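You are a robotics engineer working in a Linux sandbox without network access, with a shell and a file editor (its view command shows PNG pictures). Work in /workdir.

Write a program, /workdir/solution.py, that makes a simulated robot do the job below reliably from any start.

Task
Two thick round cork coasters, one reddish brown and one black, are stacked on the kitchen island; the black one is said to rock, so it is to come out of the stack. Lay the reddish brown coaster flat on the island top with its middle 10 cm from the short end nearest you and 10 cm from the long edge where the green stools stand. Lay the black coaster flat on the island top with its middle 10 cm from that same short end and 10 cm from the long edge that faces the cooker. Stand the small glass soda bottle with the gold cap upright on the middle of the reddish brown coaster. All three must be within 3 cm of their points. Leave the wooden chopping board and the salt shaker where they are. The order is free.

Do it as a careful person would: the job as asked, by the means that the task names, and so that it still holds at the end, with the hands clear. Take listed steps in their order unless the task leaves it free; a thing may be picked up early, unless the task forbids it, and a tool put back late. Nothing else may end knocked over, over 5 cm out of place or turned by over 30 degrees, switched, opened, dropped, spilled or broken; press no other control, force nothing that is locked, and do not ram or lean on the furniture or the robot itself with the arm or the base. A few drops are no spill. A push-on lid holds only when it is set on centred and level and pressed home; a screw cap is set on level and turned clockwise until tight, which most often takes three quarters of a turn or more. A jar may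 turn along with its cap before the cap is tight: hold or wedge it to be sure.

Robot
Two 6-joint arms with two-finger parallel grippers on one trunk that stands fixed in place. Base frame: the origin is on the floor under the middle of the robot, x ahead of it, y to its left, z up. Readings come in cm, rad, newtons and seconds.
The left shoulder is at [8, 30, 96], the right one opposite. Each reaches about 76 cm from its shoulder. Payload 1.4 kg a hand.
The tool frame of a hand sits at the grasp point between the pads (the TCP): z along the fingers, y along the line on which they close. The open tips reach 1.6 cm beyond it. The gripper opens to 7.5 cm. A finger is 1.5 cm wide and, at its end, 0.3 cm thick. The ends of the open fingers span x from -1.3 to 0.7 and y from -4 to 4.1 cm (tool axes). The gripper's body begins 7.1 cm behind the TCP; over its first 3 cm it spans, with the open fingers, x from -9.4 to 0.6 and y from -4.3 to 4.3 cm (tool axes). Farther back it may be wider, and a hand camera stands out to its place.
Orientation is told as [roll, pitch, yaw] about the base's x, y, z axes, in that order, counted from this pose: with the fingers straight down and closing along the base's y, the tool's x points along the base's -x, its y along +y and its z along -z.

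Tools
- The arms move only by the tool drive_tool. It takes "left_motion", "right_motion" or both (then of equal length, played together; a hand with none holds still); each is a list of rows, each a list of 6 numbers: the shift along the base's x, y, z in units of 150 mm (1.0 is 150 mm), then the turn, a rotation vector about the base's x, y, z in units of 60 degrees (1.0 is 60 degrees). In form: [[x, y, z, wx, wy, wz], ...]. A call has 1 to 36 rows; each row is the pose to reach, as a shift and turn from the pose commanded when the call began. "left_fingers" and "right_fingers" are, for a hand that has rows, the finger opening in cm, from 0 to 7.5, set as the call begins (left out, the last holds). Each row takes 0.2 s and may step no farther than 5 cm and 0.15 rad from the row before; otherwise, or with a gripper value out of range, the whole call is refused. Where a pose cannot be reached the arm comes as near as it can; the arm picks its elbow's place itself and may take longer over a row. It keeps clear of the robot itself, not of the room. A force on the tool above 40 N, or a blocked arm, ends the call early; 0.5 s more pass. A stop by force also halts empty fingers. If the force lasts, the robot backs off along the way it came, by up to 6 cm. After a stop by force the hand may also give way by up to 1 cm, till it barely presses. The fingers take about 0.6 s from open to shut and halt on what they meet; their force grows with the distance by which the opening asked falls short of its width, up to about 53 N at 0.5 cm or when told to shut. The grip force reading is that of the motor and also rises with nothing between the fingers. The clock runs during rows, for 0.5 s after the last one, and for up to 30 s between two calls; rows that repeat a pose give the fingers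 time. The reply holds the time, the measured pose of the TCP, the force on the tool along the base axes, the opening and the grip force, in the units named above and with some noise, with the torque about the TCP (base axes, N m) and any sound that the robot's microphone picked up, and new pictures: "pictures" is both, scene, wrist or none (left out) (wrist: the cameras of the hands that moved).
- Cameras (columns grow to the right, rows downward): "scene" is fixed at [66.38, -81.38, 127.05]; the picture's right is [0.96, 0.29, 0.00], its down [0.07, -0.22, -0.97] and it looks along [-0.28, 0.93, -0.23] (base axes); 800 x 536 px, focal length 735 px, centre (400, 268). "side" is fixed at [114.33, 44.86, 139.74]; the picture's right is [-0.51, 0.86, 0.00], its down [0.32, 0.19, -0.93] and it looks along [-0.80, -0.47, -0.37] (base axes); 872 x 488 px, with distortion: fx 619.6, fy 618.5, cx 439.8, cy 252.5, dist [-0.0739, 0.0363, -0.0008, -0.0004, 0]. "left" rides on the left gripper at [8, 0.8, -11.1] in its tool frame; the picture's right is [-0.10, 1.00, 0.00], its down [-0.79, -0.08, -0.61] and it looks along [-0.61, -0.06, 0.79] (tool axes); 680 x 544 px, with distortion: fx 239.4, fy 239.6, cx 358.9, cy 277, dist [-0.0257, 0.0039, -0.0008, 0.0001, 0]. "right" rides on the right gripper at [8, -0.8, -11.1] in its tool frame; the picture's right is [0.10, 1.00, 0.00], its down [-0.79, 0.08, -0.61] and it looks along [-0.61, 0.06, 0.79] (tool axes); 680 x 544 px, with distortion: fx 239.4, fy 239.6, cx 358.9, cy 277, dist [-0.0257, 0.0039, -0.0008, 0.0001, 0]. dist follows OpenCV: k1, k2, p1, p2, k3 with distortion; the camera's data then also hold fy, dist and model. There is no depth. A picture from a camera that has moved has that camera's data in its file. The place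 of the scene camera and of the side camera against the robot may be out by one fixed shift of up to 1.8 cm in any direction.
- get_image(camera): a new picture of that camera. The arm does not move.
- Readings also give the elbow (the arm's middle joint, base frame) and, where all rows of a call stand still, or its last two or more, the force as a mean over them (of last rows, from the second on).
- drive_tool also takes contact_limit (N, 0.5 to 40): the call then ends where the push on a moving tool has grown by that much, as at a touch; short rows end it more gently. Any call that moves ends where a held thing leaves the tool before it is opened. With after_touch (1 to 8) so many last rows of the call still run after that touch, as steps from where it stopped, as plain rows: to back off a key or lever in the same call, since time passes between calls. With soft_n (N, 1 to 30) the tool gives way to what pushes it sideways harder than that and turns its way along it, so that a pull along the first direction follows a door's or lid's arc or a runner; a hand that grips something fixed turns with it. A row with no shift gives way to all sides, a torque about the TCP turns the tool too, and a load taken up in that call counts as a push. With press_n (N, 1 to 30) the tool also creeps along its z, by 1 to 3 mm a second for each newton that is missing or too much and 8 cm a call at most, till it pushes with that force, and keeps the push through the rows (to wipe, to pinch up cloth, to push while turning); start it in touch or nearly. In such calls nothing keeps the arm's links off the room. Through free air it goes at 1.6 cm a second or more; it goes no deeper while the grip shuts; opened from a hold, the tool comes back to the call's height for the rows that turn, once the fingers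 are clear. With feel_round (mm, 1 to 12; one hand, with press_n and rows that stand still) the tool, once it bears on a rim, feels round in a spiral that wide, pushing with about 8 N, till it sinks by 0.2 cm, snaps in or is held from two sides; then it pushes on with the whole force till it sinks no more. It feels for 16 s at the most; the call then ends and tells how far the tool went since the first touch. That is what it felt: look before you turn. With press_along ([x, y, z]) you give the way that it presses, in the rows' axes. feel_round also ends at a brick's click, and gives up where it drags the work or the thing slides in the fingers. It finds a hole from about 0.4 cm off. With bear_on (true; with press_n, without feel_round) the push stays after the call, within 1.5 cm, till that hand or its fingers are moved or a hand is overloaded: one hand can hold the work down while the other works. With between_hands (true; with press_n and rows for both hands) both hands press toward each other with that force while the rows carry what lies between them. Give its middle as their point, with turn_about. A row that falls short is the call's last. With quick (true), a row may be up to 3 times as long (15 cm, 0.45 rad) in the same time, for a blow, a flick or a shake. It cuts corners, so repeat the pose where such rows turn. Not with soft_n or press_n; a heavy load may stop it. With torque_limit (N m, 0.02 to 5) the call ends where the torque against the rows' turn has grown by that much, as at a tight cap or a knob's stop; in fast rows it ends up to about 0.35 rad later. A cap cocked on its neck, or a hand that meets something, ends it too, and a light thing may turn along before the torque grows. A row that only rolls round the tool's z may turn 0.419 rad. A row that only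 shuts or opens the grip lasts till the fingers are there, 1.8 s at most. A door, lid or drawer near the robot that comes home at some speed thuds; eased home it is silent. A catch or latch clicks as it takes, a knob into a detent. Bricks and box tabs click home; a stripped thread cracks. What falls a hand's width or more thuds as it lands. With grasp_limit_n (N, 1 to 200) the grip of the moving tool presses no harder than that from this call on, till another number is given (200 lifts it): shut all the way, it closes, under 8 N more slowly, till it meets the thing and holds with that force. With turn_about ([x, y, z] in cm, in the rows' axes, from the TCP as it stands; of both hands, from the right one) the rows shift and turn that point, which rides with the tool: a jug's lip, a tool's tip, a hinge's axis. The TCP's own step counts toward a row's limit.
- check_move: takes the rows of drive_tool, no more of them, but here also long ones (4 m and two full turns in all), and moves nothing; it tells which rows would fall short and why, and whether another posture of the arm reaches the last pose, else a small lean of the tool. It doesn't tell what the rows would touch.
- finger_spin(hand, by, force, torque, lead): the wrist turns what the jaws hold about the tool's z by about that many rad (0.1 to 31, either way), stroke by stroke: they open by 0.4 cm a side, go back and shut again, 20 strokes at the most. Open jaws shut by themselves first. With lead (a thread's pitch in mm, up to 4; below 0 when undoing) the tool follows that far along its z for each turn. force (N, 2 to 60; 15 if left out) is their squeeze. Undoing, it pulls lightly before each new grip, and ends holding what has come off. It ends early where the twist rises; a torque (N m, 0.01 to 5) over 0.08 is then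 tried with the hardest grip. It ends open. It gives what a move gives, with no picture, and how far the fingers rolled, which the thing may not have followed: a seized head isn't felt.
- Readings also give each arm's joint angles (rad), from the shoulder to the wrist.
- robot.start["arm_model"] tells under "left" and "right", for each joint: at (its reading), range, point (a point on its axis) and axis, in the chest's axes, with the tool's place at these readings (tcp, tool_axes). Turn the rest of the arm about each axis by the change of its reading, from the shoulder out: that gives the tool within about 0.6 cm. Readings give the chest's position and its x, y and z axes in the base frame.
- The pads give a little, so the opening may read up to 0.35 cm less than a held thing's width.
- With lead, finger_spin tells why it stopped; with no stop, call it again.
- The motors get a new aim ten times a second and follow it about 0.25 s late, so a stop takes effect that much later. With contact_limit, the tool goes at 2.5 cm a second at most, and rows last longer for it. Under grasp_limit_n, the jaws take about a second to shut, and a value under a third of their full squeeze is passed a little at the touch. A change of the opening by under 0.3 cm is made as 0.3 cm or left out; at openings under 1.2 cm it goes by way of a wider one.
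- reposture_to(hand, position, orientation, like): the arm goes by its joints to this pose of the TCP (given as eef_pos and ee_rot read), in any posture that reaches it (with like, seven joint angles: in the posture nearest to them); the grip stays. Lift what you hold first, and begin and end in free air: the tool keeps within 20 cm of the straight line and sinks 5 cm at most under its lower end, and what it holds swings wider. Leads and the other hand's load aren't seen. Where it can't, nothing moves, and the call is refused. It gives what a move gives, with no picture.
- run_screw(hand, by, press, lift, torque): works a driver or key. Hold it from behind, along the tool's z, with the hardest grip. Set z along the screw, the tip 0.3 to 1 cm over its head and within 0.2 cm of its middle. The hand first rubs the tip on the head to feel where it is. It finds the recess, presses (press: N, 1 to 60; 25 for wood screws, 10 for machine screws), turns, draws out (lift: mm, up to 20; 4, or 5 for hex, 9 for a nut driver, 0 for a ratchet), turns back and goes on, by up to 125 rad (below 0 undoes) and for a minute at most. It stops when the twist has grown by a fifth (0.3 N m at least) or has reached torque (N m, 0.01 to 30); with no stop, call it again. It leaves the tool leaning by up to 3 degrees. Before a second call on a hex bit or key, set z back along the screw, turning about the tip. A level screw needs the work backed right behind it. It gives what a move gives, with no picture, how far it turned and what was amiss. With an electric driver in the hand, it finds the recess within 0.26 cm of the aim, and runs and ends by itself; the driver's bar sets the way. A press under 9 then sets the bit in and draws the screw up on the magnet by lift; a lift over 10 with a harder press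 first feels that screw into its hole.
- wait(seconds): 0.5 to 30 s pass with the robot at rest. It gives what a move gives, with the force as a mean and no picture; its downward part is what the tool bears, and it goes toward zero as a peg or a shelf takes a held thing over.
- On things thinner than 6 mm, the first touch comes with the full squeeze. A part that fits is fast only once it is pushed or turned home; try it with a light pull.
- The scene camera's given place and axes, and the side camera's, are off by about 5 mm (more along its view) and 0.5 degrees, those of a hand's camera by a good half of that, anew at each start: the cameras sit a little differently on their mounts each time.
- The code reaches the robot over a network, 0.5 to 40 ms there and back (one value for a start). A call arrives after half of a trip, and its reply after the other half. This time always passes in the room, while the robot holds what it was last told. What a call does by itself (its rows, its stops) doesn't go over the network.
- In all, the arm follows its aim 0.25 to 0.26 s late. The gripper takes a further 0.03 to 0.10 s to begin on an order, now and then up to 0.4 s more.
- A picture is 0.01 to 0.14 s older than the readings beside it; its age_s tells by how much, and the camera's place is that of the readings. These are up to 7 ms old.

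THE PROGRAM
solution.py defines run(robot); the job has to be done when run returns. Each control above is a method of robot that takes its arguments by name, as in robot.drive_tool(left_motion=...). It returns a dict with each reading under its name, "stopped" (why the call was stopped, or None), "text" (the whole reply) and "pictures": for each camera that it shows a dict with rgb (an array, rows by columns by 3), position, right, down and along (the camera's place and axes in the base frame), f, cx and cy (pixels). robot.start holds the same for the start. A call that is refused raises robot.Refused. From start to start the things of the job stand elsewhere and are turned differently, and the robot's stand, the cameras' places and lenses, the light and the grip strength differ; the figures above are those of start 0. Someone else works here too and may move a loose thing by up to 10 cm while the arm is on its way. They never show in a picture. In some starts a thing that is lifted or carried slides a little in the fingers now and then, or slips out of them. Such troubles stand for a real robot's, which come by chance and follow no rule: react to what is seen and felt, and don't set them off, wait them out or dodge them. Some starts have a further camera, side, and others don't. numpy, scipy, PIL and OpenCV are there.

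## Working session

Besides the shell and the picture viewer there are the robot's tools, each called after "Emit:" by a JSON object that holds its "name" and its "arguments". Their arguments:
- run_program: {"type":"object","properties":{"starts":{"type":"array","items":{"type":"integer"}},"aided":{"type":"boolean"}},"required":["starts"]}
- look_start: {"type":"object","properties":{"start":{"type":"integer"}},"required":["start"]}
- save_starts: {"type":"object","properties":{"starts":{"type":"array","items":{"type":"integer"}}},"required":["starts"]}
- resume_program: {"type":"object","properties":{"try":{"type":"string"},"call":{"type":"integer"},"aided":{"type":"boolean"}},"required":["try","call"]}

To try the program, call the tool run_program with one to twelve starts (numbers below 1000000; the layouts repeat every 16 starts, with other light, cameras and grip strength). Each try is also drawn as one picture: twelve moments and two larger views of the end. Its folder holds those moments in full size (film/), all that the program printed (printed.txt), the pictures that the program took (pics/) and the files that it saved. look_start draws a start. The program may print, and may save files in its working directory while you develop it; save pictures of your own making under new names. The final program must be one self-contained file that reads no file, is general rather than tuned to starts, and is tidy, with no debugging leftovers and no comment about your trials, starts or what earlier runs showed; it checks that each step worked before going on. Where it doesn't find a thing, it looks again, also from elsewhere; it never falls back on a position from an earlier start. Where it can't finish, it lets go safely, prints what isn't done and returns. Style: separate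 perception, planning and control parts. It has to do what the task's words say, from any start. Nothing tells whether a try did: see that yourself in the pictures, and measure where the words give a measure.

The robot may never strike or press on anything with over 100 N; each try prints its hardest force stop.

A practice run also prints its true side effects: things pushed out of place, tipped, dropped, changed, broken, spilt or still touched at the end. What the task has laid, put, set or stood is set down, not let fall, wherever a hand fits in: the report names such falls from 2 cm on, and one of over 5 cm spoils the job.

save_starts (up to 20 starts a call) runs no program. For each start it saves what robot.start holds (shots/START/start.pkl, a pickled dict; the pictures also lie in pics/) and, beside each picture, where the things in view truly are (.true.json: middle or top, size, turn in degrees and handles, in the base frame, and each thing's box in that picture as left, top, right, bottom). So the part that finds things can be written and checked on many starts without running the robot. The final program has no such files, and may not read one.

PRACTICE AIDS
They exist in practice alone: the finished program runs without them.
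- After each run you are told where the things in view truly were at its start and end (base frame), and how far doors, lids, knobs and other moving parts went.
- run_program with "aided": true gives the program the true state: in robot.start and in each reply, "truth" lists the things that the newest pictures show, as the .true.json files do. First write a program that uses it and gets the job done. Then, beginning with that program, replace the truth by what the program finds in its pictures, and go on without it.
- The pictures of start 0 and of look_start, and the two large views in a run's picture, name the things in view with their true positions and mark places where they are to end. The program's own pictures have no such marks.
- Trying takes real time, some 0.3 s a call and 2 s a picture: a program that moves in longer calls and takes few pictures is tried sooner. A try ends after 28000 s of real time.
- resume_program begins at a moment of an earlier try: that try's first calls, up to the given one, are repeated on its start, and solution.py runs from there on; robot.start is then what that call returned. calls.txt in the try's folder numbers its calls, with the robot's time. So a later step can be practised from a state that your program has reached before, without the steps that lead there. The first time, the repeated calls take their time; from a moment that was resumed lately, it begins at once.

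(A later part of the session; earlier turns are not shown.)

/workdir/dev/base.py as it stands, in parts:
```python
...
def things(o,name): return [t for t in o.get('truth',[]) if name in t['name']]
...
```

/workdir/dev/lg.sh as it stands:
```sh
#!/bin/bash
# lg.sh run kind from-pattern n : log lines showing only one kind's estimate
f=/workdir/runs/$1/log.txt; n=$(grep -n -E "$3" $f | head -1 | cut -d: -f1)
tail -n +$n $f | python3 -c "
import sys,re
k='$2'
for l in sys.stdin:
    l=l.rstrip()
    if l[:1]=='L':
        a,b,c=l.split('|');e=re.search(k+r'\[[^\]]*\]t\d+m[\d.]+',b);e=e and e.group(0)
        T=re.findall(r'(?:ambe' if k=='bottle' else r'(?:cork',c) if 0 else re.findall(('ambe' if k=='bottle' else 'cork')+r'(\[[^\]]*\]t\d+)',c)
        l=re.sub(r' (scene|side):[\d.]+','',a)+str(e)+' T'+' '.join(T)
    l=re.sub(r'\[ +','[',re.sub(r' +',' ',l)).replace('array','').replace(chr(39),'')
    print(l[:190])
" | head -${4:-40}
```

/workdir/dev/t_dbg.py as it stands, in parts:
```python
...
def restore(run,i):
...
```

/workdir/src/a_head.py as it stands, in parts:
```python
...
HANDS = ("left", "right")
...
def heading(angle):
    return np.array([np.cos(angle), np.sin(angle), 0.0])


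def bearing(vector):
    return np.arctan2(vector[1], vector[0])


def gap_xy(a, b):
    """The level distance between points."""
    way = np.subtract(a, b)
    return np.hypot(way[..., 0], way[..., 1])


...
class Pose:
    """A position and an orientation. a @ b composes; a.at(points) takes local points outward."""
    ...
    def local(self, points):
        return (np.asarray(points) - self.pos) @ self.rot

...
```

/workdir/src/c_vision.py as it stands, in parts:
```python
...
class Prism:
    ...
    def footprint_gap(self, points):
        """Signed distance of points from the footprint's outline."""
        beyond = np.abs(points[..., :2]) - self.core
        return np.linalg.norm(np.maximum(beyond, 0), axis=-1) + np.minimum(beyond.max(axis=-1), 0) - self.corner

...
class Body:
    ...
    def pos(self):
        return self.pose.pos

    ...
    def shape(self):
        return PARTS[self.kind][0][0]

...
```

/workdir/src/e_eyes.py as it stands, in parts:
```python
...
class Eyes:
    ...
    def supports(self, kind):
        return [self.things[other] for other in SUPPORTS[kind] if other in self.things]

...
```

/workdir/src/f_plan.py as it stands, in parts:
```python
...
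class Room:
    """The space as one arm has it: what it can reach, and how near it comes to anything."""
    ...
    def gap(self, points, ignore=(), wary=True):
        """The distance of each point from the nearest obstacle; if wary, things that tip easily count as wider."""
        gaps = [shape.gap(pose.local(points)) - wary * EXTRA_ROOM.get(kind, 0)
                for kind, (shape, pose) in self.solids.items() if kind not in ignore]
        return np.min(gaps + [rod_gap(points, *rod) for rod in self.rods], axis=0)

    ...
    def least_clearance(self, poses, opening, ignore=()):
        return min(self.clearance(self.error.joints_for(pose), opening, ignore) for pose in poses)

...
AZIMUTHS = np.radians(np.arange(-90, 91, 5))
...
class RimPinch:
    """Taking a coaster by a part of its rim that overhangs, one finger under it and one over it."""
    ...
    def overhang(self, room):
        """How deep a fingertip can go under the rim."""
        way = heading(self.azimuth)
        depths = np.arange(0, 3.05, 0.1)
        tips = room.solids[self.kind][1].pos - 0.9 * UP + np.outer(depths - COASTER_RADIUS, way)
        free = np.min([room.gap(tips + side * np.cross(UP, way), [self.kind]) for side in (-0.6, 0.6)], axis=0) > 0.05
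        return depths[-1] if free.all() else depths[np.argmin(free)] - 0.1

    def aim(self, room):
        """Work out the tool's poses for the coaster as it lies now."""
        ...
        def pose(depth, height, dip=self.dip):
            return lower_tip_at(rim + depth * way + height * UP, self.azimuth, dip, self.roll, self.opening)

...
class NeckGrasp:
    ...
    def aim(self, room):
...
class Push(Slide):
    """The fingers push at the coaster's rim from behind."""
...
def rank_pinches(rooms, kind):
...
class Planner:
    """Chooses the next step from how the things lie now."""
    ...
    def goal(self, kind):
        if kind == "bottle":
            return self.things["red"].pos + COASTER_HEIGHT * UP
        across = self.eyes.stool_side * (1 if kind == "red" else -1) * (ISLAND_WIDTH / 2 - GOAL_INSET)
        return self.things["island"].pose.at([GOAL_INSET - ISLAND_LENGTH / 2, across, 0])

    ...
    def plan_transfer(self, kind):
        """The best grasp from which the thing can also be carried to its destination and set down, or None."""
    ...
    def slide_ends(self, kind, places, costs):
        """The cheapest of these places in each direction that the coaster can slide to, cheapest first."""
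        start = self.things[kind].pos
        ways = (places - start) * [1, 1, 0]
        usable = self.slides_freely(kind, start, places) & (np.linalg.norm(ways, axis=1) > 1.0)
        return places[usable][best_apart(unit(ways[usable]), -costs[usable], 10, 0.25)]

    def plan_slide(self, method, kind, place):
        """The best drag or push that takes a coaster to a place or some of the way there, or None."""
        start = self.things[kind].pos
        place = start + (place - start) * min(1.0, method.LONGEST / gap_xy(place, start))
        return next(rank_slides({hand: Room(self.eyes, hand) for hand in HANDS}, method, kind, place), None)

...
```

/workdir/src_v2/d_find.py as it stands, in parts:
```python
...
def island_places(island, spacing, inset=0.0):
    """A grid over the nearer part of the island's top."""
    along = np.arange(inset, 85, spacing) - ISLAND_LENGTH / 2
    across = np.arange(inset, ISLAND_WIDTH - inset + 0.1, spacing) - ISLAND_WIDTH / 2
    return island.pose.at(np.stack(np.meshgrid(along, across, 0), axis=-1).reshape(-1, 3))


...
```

```bash
cd /workdir && ls runs/016_start93 | head; ls runs/016_start93/film | head -20; dev/lg.sh 016_start93 black '^#169' 40; ls runs | tail -20
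```

```text
calls.txt
film
film.png
log.pkl
log.txt
pics
printed.txt
solution.py
00_0s.png
01_32s.png
02_57s.png
03_90s.png
04_114s.png
05_153s.png
06_187s.png
07_237s.png
08_284s.png
09_317s.png
10_335s.png
11_351s.png
#169 275 r move<slide n18 p[67.7 -3. 102. ] dip36 e[0.1 -0.3 -0.3]0.5 f[-8. -5. -2.] w0.0
L28 right:0.86(0.2,0.3) black[74.6 -10.4 92. ]t14m0.94 T
#173 278 l travel<look_from<look_around n2 p[31.6 29.3 121.3] dip41 e[-0.2 -0.1 0. ]0.4 f[2. 1. 4.] w7.5
#174 282 r travel<look_from<look_around n17 p[32.4 -30.1 120.1] dip43 e[0.3 -0.2 -0.7]0.5 f[1. 0. 2.] w7.48
L29 left:0.61(0.3,0.2) right:0.91(0.1,0.3) black[74.6 -10.3 92. ]t14m0.82 T
PLAN black Push goal [72.6 -27. 90. ] {hand: right, place: ([77.9, -16. , 90. ]), swing: 0.0, dip: 30.0, roll: -90.0} 4s
#180 294 r travel<slide n18 p[68.2 -1.4 102.7] dip30 e[-0.4 -0.1 0.4]1.1 f[-8. -4. -2.] w0.0
L30 right:0.92(0.2,0.2) black[74.6 -10.4 92. ]t14m0.94 T
#184 300 r move<slide n15 p[68.8 -1. 96.5] dip30 e[0.2 0.4 -0.2]0.4 f[3. 1. 3.] w0.0
L31 right:0.88(0.1,0.1) black[74.6 -10.4 92. ]t14m0.93 T
#188 303 r move<reach<slide n5 p[69.3 -2.3 95. ] dip31 e[-0.1 0.2 -1.3]1.1 f[6. 5. -0.] w0.0
#189 305 r move<reach<slide n4 p[69.4 -2.6 96.2] dip30 e[0. -0. -0.1]0.3 f[3. 1. -2.] w0.0
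#190 307 r move<reach<slide n8 p[70.5 -4.7 96.2] dip30 e[-0.2 0.1 0.6]0.5 f[4. 2. -1.] w0.0
#191 308 r move<reach<slide n3 p[70.7 -4.8 96.3] dip29 e[-0.1 0. 0.8]0.6 f[-5. -2. 0.] w0.0
#192 309 r move<reach<slide n3 p[70.9 -5. 96.1] dip29 e[0.2 -0.1 0.6]0.8 f[-6. -2. 0.] w0.0
#193 311 r move<reach<slide n6 p[71.9 -6.5 95.1] dip29 e[0.1 0.1 0.1]0.6 f[-6. -2. -0.] w0.0
#194 313 r move<reach<slide n6 p[73. -8.8 95.1] dip30 e[0.1 -0.2 0.2]0.3 f[3. 2. 1.] w0.0
#195 317 r move<slide n19 p[71.9 -7.3 98.8] dip32 e[0.1 -0.3 -2.1]1.5 f[-2. -2. -3.] w0.0
#196 319 r move<rise<slide n6 p[71.9 -7.1 102.2] dip29 e[0.1 -0.1 1.3]0.7 f[-4. -3. -1.] w0.0
L32 right:0.78(0.4,0.3) black[78.3 -15.3 90. ]t0m0.90 T
#200 325 r travel<look_from<look_around n17 p[31.9 -29.6 120.8] dip43 e[0.2 0.3 0. ]0.8 f[1. 1. 3.] w7.5
L33 left:0.59(0.0,0.1) right:0.91(0.2,0.3) black[78.4 -15.2 90. ]t0m0.88 T
TROUBLE there is no way to go on
L34 left:0.59(0.0,0.0) right:0.90(0.0,0.1) black[78.4 -15.2 90. ]t0m0.89 T
TROUBLE there is no way to go on
L35 left:0.60(0.0,0.0) right:0.90(0.1,0.0) black[78.4 -15.2 90. ]t0m0.87 T
TROUBLE there is no way to go on
L36 left:0.60(0.1,0.1) right:0.91(0.1,0.2) black[78.4 -15.2 90. ]t0m0.88 T
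TROUBLE there is no way to go on
real 1093
015_start77
015_start78
015_start79
015_start80
015_start81
015_start82
015_start83
015_start84
016_start53
016_start59
016_start82
016_start85
016_start86
016_start87
016_start88
016_start89
016_start90
016_start91
016_start92
016_start93
```

```bash
cd /workdir && cat dev/t_moved.py; cat dev/lk.py; cat dev/t_dbg.py
```

```text
from t_plan import *
def one(a):
    s,d=a;E=fake(s);I=E.things['island'].pose
    def hook(n,E,P):
        if n==1: E.things['black'].pose=E.things['black'].pose.shifted(I.rot@np.r_[d,0])
    t=time.time();ok,out=play(E,hook);return f"{s} {d} {ok} "+' '.join(out[1:-1] if ok else out[1:]).replace('black:','')+' %.0fs'%(time.time()-t)
from multiprocessing import Pool
with Pool(2) as p:
    for r in p.imap(one,[(s,d) for s in map(int,sys.argv[1:]) for d in((10,0),(5,1),(7,6))]): print(r,flush=True)
"""lk.py run idx[,idx] cams [zoomkind] : sheet of logged looks with fit dots"""
from lab import *
run=sys.argv[1];L=pickle.load(open(f'/workdir/runs/{run}/log.pkl','rb'));ims=[];zoom=sys.argv[4] if len(sys.argv)>4 else None
for i in map(int,sys.argv[2].split(',')):
    l=L[i]
    for n in sys.argv[3].split(','):
        if n not in l['pics']: continue
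        c=dict(l['pics'][n]);c['rgb']=cv2.imdecode(c['rgb'],1);im=(255*(c['rgb'][...,::-1]/255.)**.75).astype(np.uint8);k=1;o=np.zeros(2)
        if zoom and zoom in l['things']:
            cp=l['cams'][n];v=View(c,Body(n,Pose(*cp[:2])),Pose(*cp[2:]));px=v.project(Pose(*l['things'][zoom]).at(LOAD_POINTS[zoom]))[0]
            mid=(px.min(0)+px.max(0))/2;r=min(260,max(np.ptp(px,axis=0))*.65);o=mid-r;k=210/r
            im=cv2.warpAffine(im,np.array([[k,0,-k*o[0]],[0,k,-k*o[1]]]),(420,420),flags=cv2.INTER_CUBIC)
        for x,y,ok in l['dots'].get(n,[]): cv2.circle(im,tuple(((np.array([x,y])-o)*k*16).astype(int)),16,(0,255,0) if ok else (255,0,255),-1,cv2.LINE_AA,4)
        cv2.putText(im,f'{i} {n}',(5,15),0,.5,(0,255,255),1);ims.append(im)
h=max(i.shape[0] for i in ims);w=max(i.shape[1] for i in ims);cols=3 if w<500 else 2
ims=[cv2.copyMakeBorder(i,0,h-i.shape[0],0,w-i.shape[1],0) for i in ims];ims+=[ims[0]*0]*(-len(ims)%cols)
cv2.imwrite('/tmp/lk.png',np.vstack([np.hstack(ims[r:r+cols]) for r in range(0,len(ims),cols)]))
from lab import *
def restore(run,i):
    L=pickle.load(open(f'../runs/{run}/log.pkl','rb'));l=L[i]
    class R: start=start(0)
    E=Eyes(R);E.reading=l['reading'];E.things.update({k:Body(k,Pose(*v)) for k,v in l['things'].items()})
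    for h in HANDS:
        for m in L[:i+1]:
            if h in m['cams']:
                E.errors[h].expect(read_joints(m['reading'],h));E.errors[h].learn(Pose(*m['cams'][h][:2]),np.diag([.01]*3+[1e-5]*3))
    return E
if __name__=='__main__':
    E=restore('010_start48',16);P=Planner(E);r=Room(E,'left');tool=E.errors['left'].locate(read_joints(E.reading,'left'))[0]
    grip=tool.inverse()@E.things['bottle'].pose;g=NeckGrasp('left',np.radians(-40),10);print(tool.pos,grip.pos,P.goal_is_open('bottle'),read_joints(E.reading,'left'))
    for m,rel in itertools.islice(rank_set_downs(r,g,P.goal('bottle'),grip),8):
        print(m,rel.down.pos,r.carry_path('bottle',grip,tool,rel.down,2.4) is not None)
    for z in (0,.5,1,1.5,2,3,4): q=r.error.joints_for(tool.shifted(z*UP));print(z,q)
```

View /workdir/runs/016_start93/film.png

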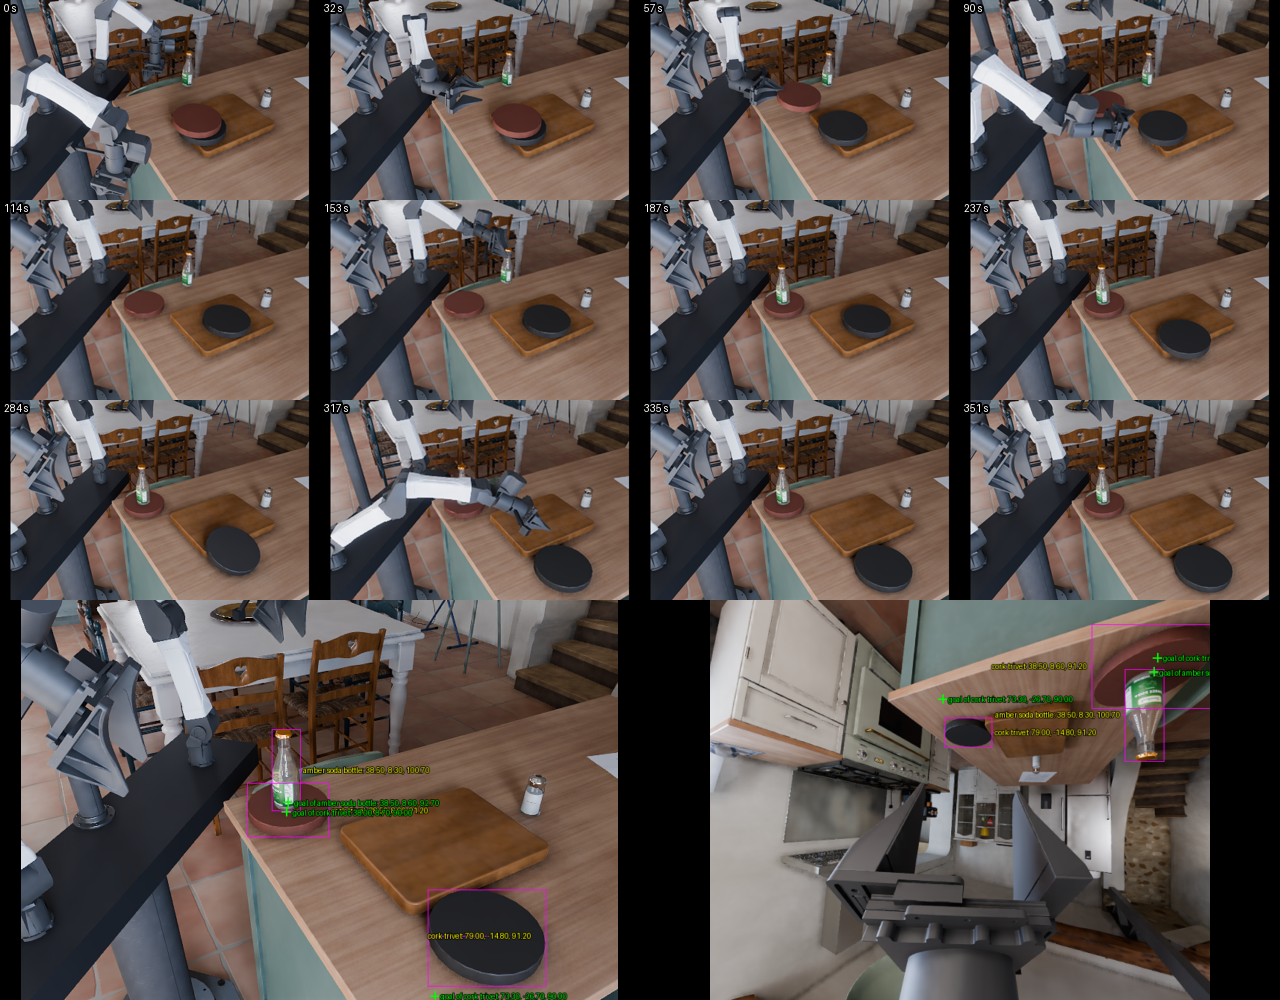

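```bash
cd /workdir && cat dev/t_plan.py; cat src/a_head.py; cat src/b_kin.py
```

```text
from lab import *
PARK={h:forward(h,LOOKOUTS[0])[0] for h in HANDS}
def fake(s):
    class R: start=start(s)
    E=Eyes(R);E.things=true_bodies(s);E.reading=dict(R.start)
    for h in HANDS: E.reading[h+'_joint angles']=np.insert(inverse(h,PARK[h]),2,0)
    return E
def rt(r,a,b):
    try: return len(r.route(a,b,FULL_OPEN))
    except Trouble: return 'X %.1f %.1f'%(r.clearance(a,6),r.clearance(b,6))
def play(E,hook=None,verbose=True):
    P=Planner(E);out=[]
    for n in range(14):
        if hook: hook(n,E,P)
        if not P.undone(): return True,out
        try: g=P.next_step()
        except Trouble as t: out.append('STUCK '+' '.join(f'{k}{E.things[k].pos.round(0)}' for k in JOB_THINGS));return False,out
        r=Room(E,g.hand);k=g.kind;n1=rt(r,inverse(g.hand,PARK[g.hand]),inverse(g.hand,g.hover))
        if isinstance(g,Slide):
            out.append(f'{k}:{type(g).__name__}{g.hand[0]}d{g.dip}r{g.roll}{E.things[k].pos.round(0)}>{g.place[:2].round(0)} r{n1}');E.things[k].pose=resting_pose(g.place,E.supports(k))
        else:
            rel,path=P.plan_release(g,g.grip(),g.lifted,P.destinations(k))
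            hi=max((p@g.grip()).at(LOAD_POINTS[k])[:,2].min() for p in path)
            E.things[k].pose=Pose(rel.goal);r=Room(E,g.hand)
            out.append(f"{k}:{g.hand[0]}az{np.degrees(g.azimuth):.0f}d{g.dip}>{rel.goal[:2].round(0)}hi{hi:.0f} r{n1},{rt(r,inverse(g.hand,rel.away),inverse(g.hand,PARK[g.hand]))}")
    return False,out
if __name__=='__main__':
  for s in map(int,sys.argv[1:] or range(16)):
    t=time.time();ok,out=play(fake(s));print(s,ok,*out,'%.0fs'%(time.time()-t))
"""Unstack two coasters onto their places on the island and stand the bottle on the red one.

Perception fits the known shapes (island, board, coasters, bottle) to the edges in the pictures.
The same fit tells where a hand truly is, which its motor readings do only roughly.
Planning searches hands and approach directions for reachable, collision-free poses.
Control plays those poses, looks again before every contact and checks every step.

Lengths are in cm, angles in rad unless a name or a docstring says degrees.
"""
import functools
import itertools

import cv2
import numpy as np
from scipy.optimize import linprog
from scipy.spatial.transform import Rotation

# ----------------------------------------------------------------------------------------------
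# The things and the task
# ----------------------------------------------------------------------------------------------
TABLE_Z = 90.0
ISLAND_LENGTH, ISLAND_WIDTH, ISLAND_SLAB = 126.0, 70.0, 2.8
BOARD_LENGTH, BOARD_WIDTH, BOARD_HEIGHT = 32.0, 24.0, 2.8
COASTER_RADIUS, COASTER_HEIGHT = 8.5, 2.4
BOTTLE_RADIUS, BOTTLE_HEIGHT = 2.7, 16.5
BOTTLE_PROFILE = np.array([[0.6, 2.7], [7.0, 2.7], [8.0, 2.58], [12.8, 1.2], [15.5, 1.15]])  # height, radius
CAP_RADIUS, CAP_HEIGHT = 1.5, 0.7
SHAKER_RADIUS, SHAKER_HEIGHT = 2.05, 8.0
GOAL_INSET = 10.0

COASTERS = ("red", "black")
JOB_THINGS = (*COASTERS, "bottle")
RADIUS = {"red": COASTER_RADIUS, "black": COASTER_RADIUS, "bottle": BOTTLE_RADIUS}
NAMES = {"red": "the reddish brown coaster", "black": "the black coaster", "bottle": "the bottle"}
HANDS = ("left", "right")
UP = np.array([0.0, 0.0, 1.0])


class Trouble(Exception):
    """A step did not work out."""


# ----------------------------------------------------------------------------------------------
# Geometry
# ----------------------------------------------------------------------------------------------
def turn_x(angle):
    c, s = np.cos(angle), np.sin(angle)
    return np.array([[1, 0, 0], [0, c, -s], [0, s, c]])


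def turn_y(angle):
    c, s = np.cos(angle), np.sin(angle)
    return np.array([[c, 0, s], [0, 1, 0], [-s, 0, c]])


def turn_z(angle):
    c, s = np.cos(angle), np.sin(angle)
    return np.array([[c, -s, 0], [s, c, 0], [0, 0, 1]])


def turn_by(vector):
    return Rotation.from_rotvec(vector).as_matrix()


def turn_vector(matrix):
    return Rotation.from_matrix(matrix).as_rotvec()


def unit(vectors):
    return vectors / np.maximum(np.linalg.norm(vectors, axis=-1, keepdims=True), 1e-9)


def heading(angle):
    return np.array([np.cos(angle), np.sin(angle), 0.0])


def bearing(vector):
    return np.arctan2(vector[1], vector[0])


def gap_xy(a, b):
    """The level distance between points."""
    way = np.subtract(a, b)
    return np.hypot(way[..., 0], way[..., 1])


def ring(radius, height, count):
    angles = np.arange(count) * 2 * np.pi / count
    return np.c_[radius * np.cos(angles), radius * np.sin(angles), np.full(count, height)]


def ramp(value, low, high):
    return np.clip((value - low) / (high - low), 0.0, 1.0)


class Pose:
    """A position and an orientation. a @ b composes; a.at(points) takes local points outward."""

    def __init__(self, pos=(0, 0, 0), rot=np.eye(3)):
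        self.pos, self.rot = np.array(pos, float), np.array(rot, float)

    def at(self, points):
        return np.asarray(points) @ self.rot.T + self.pos

    def local(self, points):
        return (np.asarray(points) - self.pos) @ self.rot

    def __matmul__(self, other):
        return Pose(self.at(other.pos), self.rot @ other.rot)

    def inverse(self):
        return Pose(-self.pos @ self.rot, self.rot.T)

    def shifted(self, shift):
        return Pose(self.pos + shift, self.rot)

    def stepped(self, step):
        """Shifted by step[:3] and turned about its own position by step[3:], both in outer axes."""
        return Pose(self.pos + step[:3], turn_by(step[3:]) @ self.rot)

    def step_to(self, other):
        return np.r_[other.pos - self.pos, turn_vector(other.rot @ self.rot.T)]

    def toward(self, other, share):
        return self.stepped(share * self.step_to(other))


# ----------------------------------------------------------------------------------------------
# The robot's build
# ----------------------------------------------------------------------------------------------
MIRROR = {"left": -1, "right": 1}
ARM_BASE = {"left": np.array([6.0, 30.0, 96.0]), "right": np.array([6.0, -30.0, 96.0])}
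SHOULDER_OFFSET, UPPER_ARM, FOREARM, WRIST_LINK, ELBOW_BEND = 2.0, 26.4, 25.22, 7.4, 0.24
WRIST_TO_TCP = np.array([4.4, 0.0, 16.63])
JOINT_LOW = np.array([-2.583, -1.536, ELBOW_BEND, -1.536, 0.035, -2.059])
JOINT_HIGH = np.array([3.019, 2.059, 3.054, 1.536, 3.107, 2.059])
FINGERS_DOWN = np.diag([-1.0, 1.0, -1.0])
FULL_OPEN, TIP_REACH = 7.5, 1.6
CAMERA_PLACE = np.array([8.0, 0.0, -11.1])
# One finger in tool axes, y counted outward from its pad: the blade, and the root that carries it.
FINGER_BLADE = np.array([[0.5, 0, 1.7], [-0.9, 0, 1.5], [0.5, 0.4, 1.6], [-0.7, 0.4, 1.6],
                         [0.4, 0, -4.7], [0.4, 2.8, -4.7], [-5.0, 0, -4.7], [-5.0, 2.8, -4.7]])
FINGER_ROOT = np.array(list(itertools.product((-9.4, 0.4), (0.0, 2.8), (-4.7, -7.1))))
GRIPPER_BODY = np.array(list(itertools.product((-9.4, 0.6), (-4.4, 4.4), (-5.8, -10.1))))


def read_pose(reading, hand):
    turn = Rotation.from_euler("xyz", reading[hand + "_ee_rot"]).as_matrix()
    return Pose(reading[hand + "_eef_pos"], turn @ FINGERS_DOWN)


def read_joints(reading, hand):
    return np.delete(reading[hand + "_joint angles"], 2)


def forward(hand, joints):
    """The tool's pose, and the places of shoulder, elbow, wrist pitch joint and wrist centre."""
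    side = MIRROR[hand]
    swing = turn_z(side * joints[0])
    pitch = joints[1] + joints[2] + joints[3]
    slopes = np.array([np.pi / 2, joints[1], joints[1] + joints[2] - ELBOW_BEND, pitch])
    links = np.c_[np.sin(slopes), np.zeros(4), np.cos(slopes)]
    links *= np.array([SHOULDER_OFFSET, UPPER_ARM, FOREARM, WRIST_LINK])[:, None]
    chain = ARM_BASE[hand] + np.cumsum(links, axis=0) @ swing.T
    rot = swing @ turn_y(pitch) @ turn_x(side * (joints[4] - np.pi / 2)) @ turn_z(side * joints[5])
    return Pose(chain[3] + rot @ WRIST_TO_TCP, rot), chain


def inverse(hand, pose):
    """Joint angles (elbow up) for a tool pose, or None where it is beyond the arm's length."""
    side = MIRROR[hand]
    wrist = pose.at(-WRIST_TO_TCP) - ARM_BASE[hand]
    swing = bearing(wrist)
    rot = turn_z(-swing) @ pose.rot
    pitch = (np.arctan2(rot[0, 2], rot[2, 2]) + np.pi / 2) % (2 * np.pi) - np.pi / 2
    out = np.hypot(wrist[0], wrist[1]) - SHOULDER_OFFSET - WRIST_LINK * np.sin(pitch)
    high = wrist[2] - WRIST_LINK * np.cos(pitch)
    cosine = (out ** 2 + high ** 2 - UPPER_ARM ** 2 - FOREARM ** 2) / (2 * UPPER_ARM * FOREARM)
    if abs(cosine) > 1:
        return None
    bend = np.arccos(cosine)
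    shoulder = np.arctan2(out, high) - np.arctan2(FOREARM * np.sin(bend), UPPER_ARM + FOREARM * cosine)
    elbow = bend + ELBOW_BEND
    yaw, roll = -np.arcsin(np.clip(rot[1, 2], -1, 1)), np.arctan2(rot[1, 0], rot[1, 1])
    return np.array([side * swing, shoulder, elbow, pitch - shoulder - elbow, side * yaw + np.pi / 2, side * roll])


def joint_room(joints):
    """How far the joints are from their nearest limit; negative where the posture is impossible."""
    return -1.0 if joints is None else min((joints - JOINT_LOW).min(), (JOINT_HIGH - joints).min())


def pointing(azimuth, dip, roll=0):
    """Fingers along an azimuth, dip degrees below level, rolled by degrees (0: camera underneath)."""
    return turn_z(azimuth) @ turn_y(np.radians(90 + dip)) @ turn_z(np.radians(roll))


def gripper_parts(opening):
    """Corners of the gripper's convex parts, in tool axes."""
    pad = np.array([0, opening / 2, 0])
    return [GRIPPER_BODY] + [(part + pad) * [1, side, 1] for part in (FINGER_BLADE, FINGER_ROOT) for side in (1, -1)]


@functools.cache
def gripper_points(opening):
    """Points all over the gripper: its parts' corners and the middles between them."""
    return np.array([(a + b) / 2 for part in gripper_parts(opening)
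                     for a, b in itertools.combinations_with_replacement(part, 2)])


def arm_rods(tool, chain):
    """The arm's links, wrist motors and camera stalk as (start, end, radius)."""
    shoulder, elbow, pitch_joint, wrist = chain
    crest = unit(np.cross(wrist - pitch_joint, np.cross(UP, tool.at(-WRIST_TO_TCP) - shoulder)))
    return [(shoulder, elbow, 4.0), (elbow, pitch_joint, 3.6), (pitch_joint, wrist, 3.4),
            (wrist, wrist + 6 * crest, 3.2), (wrist, tool.at([-4.4, 0, -10]), 3.2),
            (tool.at([-2, 0, -12]), tool.at(CAMERA_PLACE + [0.8, 0, -1]), 1.6)]
```

```bash
cd /workdir/dev && export OMP_NUM_THREADS=1 OPENBLAS_NUM_THREADS=1 && cat > /tmp/d1.py <<'E'
import sys; sys.path.insert(0,'/workdir/dev')
from t_dbg import *
for i in (21,25,29,33):
    E=restore('016_start93',i);P=Planner(E)
    print('L',i,{k:(b.pos.round(1),round(np.degrees(bearing(b.pose.rot[:,0])))) for k,b in E.things.items()})
    B=E.things['board'];print('black in board',B.pose.local(E.things['black'].pos).round(1))
    rooms={h:Room(E,h) for h in HANDS}
    for h in HANDS:
        print(h,[(round(np.degrees(a)),round(RimPinch('black',h,a,90).overhang(rooms[h]),1)) for a in AZIMUTHS if RimPinch('black',h,a,90).overhang(rooms[h])>0.3])
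    print([(round(m,1),p.hand,round(np.degrees(p.azimuth)),p.roll,p.dip) for m,p in rank_pinches(rooms,'black')][:8])
E
python3 /tmp/d1.py
```

```text
L 21 {'island': (array([92.5, 28.2, 90. ]), 45), 'board': (array([69.8,  5.5, 90. ]), -135), 'red': (array([37.7,  8.5, 90. ]), 0), 'black': (array([71.6,  3.2, 92.8]), 45), 'shaker': (array([86., 23., 90.]), 45), 'bottle': (array([37.7,  8.1, 92.4]), 0)}
black in board [0.3 2.9 2.8]
left []
right []
[]
L 25 {'island': (array([92.5, 28.2, 90. ]), 45), 'board': (array([69.7,  5.6, 90. ]), -135), 'red': (array([37.7,  8.5, 90. ]), 0), 'black': (array([71.7, -6.6, 92.8]), 0), 'shaker': (array([85.9, 22.9, 90. ]), 45), 'bottle': (array([37.6,  8.1, 92.4]), 0)}
black in board [ 7.2 10.   2.8]
left [(60, np.float64(0.5)), (65, np.float64(1.7)), (70, np.float64(3.0)), (75, np.float64(3.0)), (80, np.float64(3.0)), (85, np.float64(3.0)), (90, np.float64(3.0))]
right [(60, np.float64(0.5)), (65, np.float64(1.7)), (70, np.float64(3.0)), (75, np.float64(3.0)), (80, np.float64(3.0)), (85, np.float64(3.0)), (90, np.float64(3.0))]
[]
L 29 {'island': (array([92.5, 28.2, 90. ]), 45), 'board': (array([69.7,  5.5, 90. ]), -135), 'red': (array([37.7,  8.5, 90. ]), 0), 'black': (array([ 74.6, -10.3,  92. ]), 1), 'shaker': (array([85.9, 22.9, 90. ]), 45), 'bottle': (array([37.6,  8.1, 92.4]), 0)}
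black in board [ 7.7 14.7  2. ]
left [(30, np.float64(3.0)), (35, np.float64(3.0)), (40, np.float64(3.0)), (45, np.float64(3.0)), (50, np.float64(3.0)), (55, np.float64(3.0)), (60, np.float64(3.0)), (65, np.float64(3.0)), (70, np.float64(3.0)), (75, np.float64(3.0)), (80, np.float64(3.0)), (85, np.float64(3.0)), (90, np.float64(3.0))]
right [(30, np.float64(3.0)), (35, np.float64(3.0)), (40, np.float64(3.0)), (45, np.float64(3.0)), (50, np.float64(3.0)), (55, np.float64(3.0)), (60, np.float64(3.0)), (65, np.float64(3.0)), (70, np.float64(3.0)), (75, np.float64(3.0)), (80, np.float64(3.0)), (85, np.float64(3.0)), (90, np.float64(3.0))]
[]
L 33 {'island': (array([92.5, 28.2, 90. ]), 45), 'board': (array([69.8,  5.5, 90. ]), -135), 'red': (array([37.7,  8.5, 90. ]), 0), 'black': (array([ 78.4, -15.2,  90. ]), 0), 'shaker': (array([85.9, 22.9, 90. ]), 45), 'bottle': (array([37.6,  8.1, 92.4]), 0)}
black in board [ 8.5 20.7  0. ]
left []
right []
[]
```

```bash
cd /workdir/dev && export OMP_NUM_THREADS=1 OPENBLAS_NUM_THREADS=1 && cat > /tmp/d1.py <<'E'
import sys; sys.path.insert(0,'/workdir/dev')
from t_dbg import *
for i in (21,25):
    E=restore('016_start93',i);self=P=Planner(E);kind='black'
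    body = self.things[kind]
    support = min(self.eyes.supports(kind), key=lambda other: other.gap(body.pos))
    places = island_places(self.things["island"], 0.7, inset=5.0)
    places = places[np.abs(support.shape.footprint_gap(support.pose.local(places)) + 5.0) < 0.4]
    costs = gap_xy(places, body.pos) + 0.3 * gap_xy(places, self.goal(kind))
    print('L',i)
    for place in self.slide_ends(kind, places, costs):
        push, former = self.plan_slide(Push, kind, place), body.pose
        body.pose = Pose([*place[:2], former.pos[2]])
        tr=self.plan_transfer(kind)
        body.pose = former
        print(place.round(1),support.pose.local(place).round(1),round(np.degrees(bearing(place-body.pos))),push and (push.hand,push.swing,push.dip,push.roll),tr and (tr.hand,round(np.degrees(tr.azimuth)),tr.dip))
E
python3 /tmp/d1.py; sed -n 1,140p ../src/e_eyes.py | grep -n -A12 'def supports\|def island_places\|def best_apart'; grep -n -A14 'def island_places\|def best_apart\|def resting_pose\|def support_height\|def supports' ../src/*.py | cut -d- -f3- | head -90
```

```text
L 21
[73.7 -0.4 90. ] [1.4 6.9 0. ] -60 ('left', 0.0, 30, -90) None
[74.6  0.6 90. ] [0.  6.9 0. ] -41 ('right', 0.0, 30, -90) None
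[72.7 -1.4 90. ] [2.8 6.9 0. ] -77 ('left', 0.0, 36, -90) None
[75.6  1.6 90. ] [-1.4  6.9  0. ] -22 ('right', 0.0, 36, -90) None
[71.2 -2.9 90. ] [4.9 6.9 0. ] -94 ('left', 0.0, 36, -90) None
[76.6  2.6 90. ] [-2.8  6.9  0. ] -7 ('right', 0.0, 30, -90) None
[68.7 -5.3 90. ] [8.4 6.9 0. ] -109 None None
[78.1  4.1 90. ] [-4.9  6.9  0. ] 7 ('right', 0.0, 30, -90) None
[65.7 -5.3 90. ] [10.5  4.8  0. ] -125 None ('right', 35, 17)
[63.7 -3.3 90. ] [10.5  2.   0. ] -140 None ('right', 35, 17)
L 25
[69.2 -4.8 90. ] [7.7 7.  0. ] 144 None None
[68.2 -5.8 90. ] [9.1 7.  0. ] 167 None ('right', 40, 17)
[70.2 -3.8 90. ] [6.3 7.  0. ] 118 None None
[67.2 -6.8 90. ] [10.5  7.   0. ] -178 None ('right', 35, 17)
[71.2 -2.9 90. ] [4.9 7.  0. ] 97 ('right', 0.0, 36, 90) None
[72.7 -1.4 90. ] [2.8 7.  0. ] 79 ('right', 0.0, 36, 90) None
[75.6  1.6 90. ] [-1.4  7.   0. ] 64 ('right', 0.0, 36, 90) None
../src/d_find.py:23:def best_apart(places, scores, count, distance):
    """The indices of the best-scoring places that lie some distance apart."""
    chosen = []
    for index in np.argsort(-np.asarray(scores))[:600]:
        if len(chosen) < count and all(gap_xy(places[index], places[other]) > distance for other in chosen):
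            chosen.append(index)
    return chosen


def island_guesses(view):
    """Island poses whose near end and long edges lie on borders of wood in this view."""
    along, across = np.arange(15.0, 115.0), np.arange(-90.0, 90.0)
    grid = np.stack(np.meshgrid(along, across, TABLE_Z, indexing="ij"), axis=-1)[:, :, 0]
    half, length = round(ISLAND_WIDTH / 2), 50
    poses, scores = [], []

../src/d_find.py:67:def support_height(places, supports):
    """The height of the highest top under each place."""
    height = np.full(np.shape(places)[:-1], TABLE_Z)
    for body in supports:
        over = body.shape.footprint_gap(body.pose.local(places)) < 0
        height = np.where(over, np.maximum(height, body.pos[2] + body.shape.high), height)
    return height


../src/d_find.py:76:def resting_pose(place, supports):
    """How a coaster rests over a place: level, or leaning where it is over the edge of a support."""
    underside = np.concatenate([ring(radius, 0, 24) for radius in np.linspace(1, COASTER_RADIUS - 0.6, 8)])
    heights = support_height(place + underside, supports)
    plane = linprog([0, 0, 1], -(underside + UP), -heights, bounds=(None, None)).x
    return Pose([*place[:2], plane[2]], turn_by([np.arctan(plane[1]), -np.arctan(plane[0]), 0]))


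../src/d_find.py:84:def island_places(island, spacing, inset=0.0):
    """A grid over the nearer part of the island's top."""
    along = np.arange(inset, 85, spacing) - ISLAND_LENGTH / 2
    across = np.arange(inset, ISLAND_WIDTH - inset + 0.1, spacing) - ISLAND_WIDTH / 2
    return island.pose.at(np.stack(np.meshgrid(along, across, 0), axis=-1).reshape(-1, 3))


def thing_guesses(kind, views, island, supports, rises=(0.0,)):
    """Poses on the island where the views show the thing's colours."""
    spacing, yaws = (2.5, np.radians(np.arange(0, 180, 15))) if kind == "board" else (1.0, [0.0])
    places = island_places(island, spacing)
    places[:, 2] = support_height(places, supports)
    places = np.concatenate([places + rise * UP for rise in rises])
    guesses = []
    for yaw in yaws:

../src/e_eyes.py:153:    def supports(self, kind):
        return [self.things[other] for other in SUPPORTS[kind] if other in self.things]

    def rest(self, body):
        """Put the estimate level on what is under it, if it lies nearly so."""
        height = support_height(body.pos, self.supports(body.kind))
        if abs(body.pos[2] - height) < 1.0 and body.tilt < 5:
            body.pose = Pose([*body.pos[:2], height], turn_z(bearing(body.pose.rot[:, 0])))

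    def fit_alone(self, body, views, reach):
        """Fit one body while the cameras and all else stay as they are."""
        spreads = [view.carrier.spread for view in views]
        for view in views:
            view.carrier.spread = np.zeros((6, 0))
        others = [other for other in self.things.values() if other.kind != body.kind]
```

```bash
cd /workdir/dev && export OMP_NUM_THREADS=1 OPENBLAS_NUM_THREADS=1 && cat > /tmp/d1.py <<'E'
import sys; sys.path.insert(0,'/workdir/dev')
from t_dbg import *
E=restore('016_start93',21);P=Planner(E);kind='black'
rooms={h:Room(E,h) for h in HANDS};s=E.things[kind].pos
for ang in (-100,-110,-120,-130):
  place=s+9*heading(np.radians(ang));place[2]=90
  print(ang)
  for swing in (-0.8,-0.5,-0.25,0,0.25):
    for dip in (18,22,26,30):
      for roll in (90,-90):
        p=Push(kind,'left',place,swing,dip,roll).aim(rooms['left']);r=rooms['left']
        ease=r.ease(p.poses)
        if ease>0 and p.merit is not None: print('  ',swing,dip,roll,'ease %.2f'%ease,'merit %.2f'%p.merit,'clr %.1f %.1f'%(r.least_clearance(p.poses,0,[kind]),r.least_clearance([p.hover,p.ready],0)))
E
python3 /tmp/d1.py
```

```text
-100
   -0.5 22 90 ease 0.18 merit -0.41 clr 0.1 0.1
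   -0.5 26 90 ease 0.14 merit -0.41 clr 0.6 0.6
   -0.5 30 90 ease 0.10 merit -0.41 clr 1.0 1.0
   -0.25 22 -90 ease 0.63 merit 0.13 clr 0.1 0.1
   -0.25 26 -90 ease 0.52 merit 0.14 clr 0.6 0.6
   -0.25 30 -90 ease 0.27 merit 0.16 clr 1.0 1.0
   0 18 -90 ease 0.51 merit -0.21 clr -0.2 -0.2
   0 22 -90 ease 0.51 merit 0.16 clr 0.1 0.1
   0 26 -90 ease 0.50 merit 0.18 clr 0.6 0.6
   0 30 -90 ease 0.48 merit 0.20 clr 1.0 1.0
   0.25 18 -90 ease 0.41 merit 0.18 clr -0.2 -0.2
   0.25 22 -90 ease 0.19 merit -0.28 clr 0.1 0.1
-110
   -0.25 18 -90 ease 0.52 merit -0.47 clr -0.2 -0.2
   -0.25 22 -90 ease 0.36 merit 0.16 clr 0.1 0.1
   0 18 -90 ease 0.23 merit 0.16 clr -0.2 -0.2
-120
-130
```

```bash
cd /workdir && cut -c1-260 runs/016_start90/log.txt | grep -v '^#' | head -48
```

```text
FIND black None -> None
L0 left:0.60(1.9,4.8) right:0.66(0.6,3.2) | red[55.   0.8 92.8]t0m0.78 | TRUE 
L1 left:0.61(1.4,4.9) right:0.66(0.6,4.5) scene:0.48 side:0.54 | red[55.1 -0.2 92.8]t0m0.42 | TRUE
FIND board [60.1  2.1 90. ] -> [64.1 -0.2 90. ]
FIND red [55.1 -0.2 92.8] -> [55.1 -0.2 92.8]
FIND black None -> None
L2 left:0.59(1.3,5.0) right:0.63(0.9,4.5) scene:0.66 side:0.55 | red[55.2 -0.3 92.8]t0m0.42 bottle[63.  23.9 90. ]t0m0.49 | TRUE
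FIND board [64.3 -0.3 90. ] -> [64.4 -0.3 90. ]
FIND red [55.2 -0.4 92.8] -> [55.3 -0.3 92.8]
FIND black None -> None
FIND bottle [63.  23.9 90. ] -> [62.7 24.  90. ]
L3 left:0.53(1.1,3.2) right:0.57(1.1,1.3) scene:0.65 side:0.55 | red[55.4 -0.6 92.8]t0m0.47 bottle[62.7 24.  90. ]t0m0.53 | TRUE 
FIND board [64.2 -0.3 90. ] -> [63.8 -0.3 90. ]
FIND red [55.5 -0.6 92.8] -> [55.5 -0.6 92.8]
FIND black None -> None
FIND bottle [62.7 24.  90. ] -> [62.7 24.  90. ]
L4 left:0.60(0.5,1.4) right:0.71(0.4,0.7) scene:0.64 side:0.54 | red[55.5 -0.5 92.8]t0m0.44 bottle[62.7 24.  90. ]t0m0.49 | TRUE 
FIND board [63.6 -0.3 90. ] -> [65.4 -0.3 90. ]
FIND red [55.6 -0.5 92.8] -> [55.5 -0.6 92.8]
FIND black None -> None
FIND bottle [62.7 24.  90. ] -> [62.7 24.  90. ]
L5 left:0.51(0.3,1.3) right:0.61(0.7,1.1) scene:0.66 side:0.57 | red[55.7 -0.8 92.8]t0m0.52 bottle[62.8 23.9 90. ]t0m0.52 | TRUE 
FIND board [65.7 -0.3 90. ] -> [63.4 -0.3 90. ]
FIND red [55.7 -0.8 92.8] -> [55.7 -0.8 92.8]
FIND black None -> None
FIND bottle [62.7 24.  90. ] -> [64.1 23.4 90. ]
L6 left:0.60(0.6,1.2) right:0.66(0.7,0.8) scene:0.64 side:0.61 | red[55.5 -0.9 92.8]t0m0.51 bottle[63.7 23.6 90. ]t0m0.57 | TRUE 
FIND board [63.3 -0.2 90. ] -> [64.6 -0.2 90. ]
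FIND red [55.5 -0.9 92.8] -> [55.6 -0.9 92.8]
FIND black None -> None
FIND bottle [63.6 23.6 90. ] -> [63.6 23.6 90. ]
L7 left:0.56(0.9,1.6) right:0.57(1.2,1.1) scene:0.63 side:0.60 | red[55.8 -0.9 92.8]t0m0.46 bottle[63.5 23.7 90. ]t0m0.58 | TRUE 
FIND board [64.6 -0.3 90. ] -> [64.4 -0.2 90. ]
FIND red [55.4 -0.7 92.8] -> [55.2 -0.7 92.8]
FIND black None -> None
L8 left:0.59(0.8,0.7) right:0.66(0.8,1.0) scene:0.65 side:0.61 | bottle[63.4 23.7 90. ]t0m0.62 red[55.2 -0.5 92.8]t0m0.45 | TRUE 
TROUBLE the black coaster can't be found
FIND board [64.4 -0.2 90. ] -> [64.5 -0.2 90. ]
FIND red [55.2 -0.4 92.8] -> [55.2 -0.4 92.8]
FIND black None -> None
L9 left:0.56(0.3,0.4) right:0.63(0.4,0.2) scene:0.65 side:0.61 | bottle[63.4 23.7 90. ]t0m0.60 red[55.2 -0.4 92.8]t0m0.47 | TRUE 
FIND red [55.6 -0.5 92.8] -> [55.7 -0.5 92.8]
FIND black None -> None
L10 left:0.62(0.5,1.1) right:0.72(0.7,0.3) scene:0.64 side:0.61 | bottle[63.5 23.7 90. ]t0m0.56 red[55.7 -0.5 92.8]t0m0.41 | TRUE 
FIND board [65.7 -0.2 90. ] -> [65.7 -0.2 90. ]
FIND red [55.7 -0.5 92.8] -> [55.7 -0.5 92.8]
FIND black None -> None
L11 left:0.49(0.2,1.3) right:0.62(0.4,0.5) scene:0.65 side:0.65 | bottle[63.5 23.7 90. ]t0m0.61 red[55.8 -0.8 92.8]t0m0.52 | TRUE 
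```

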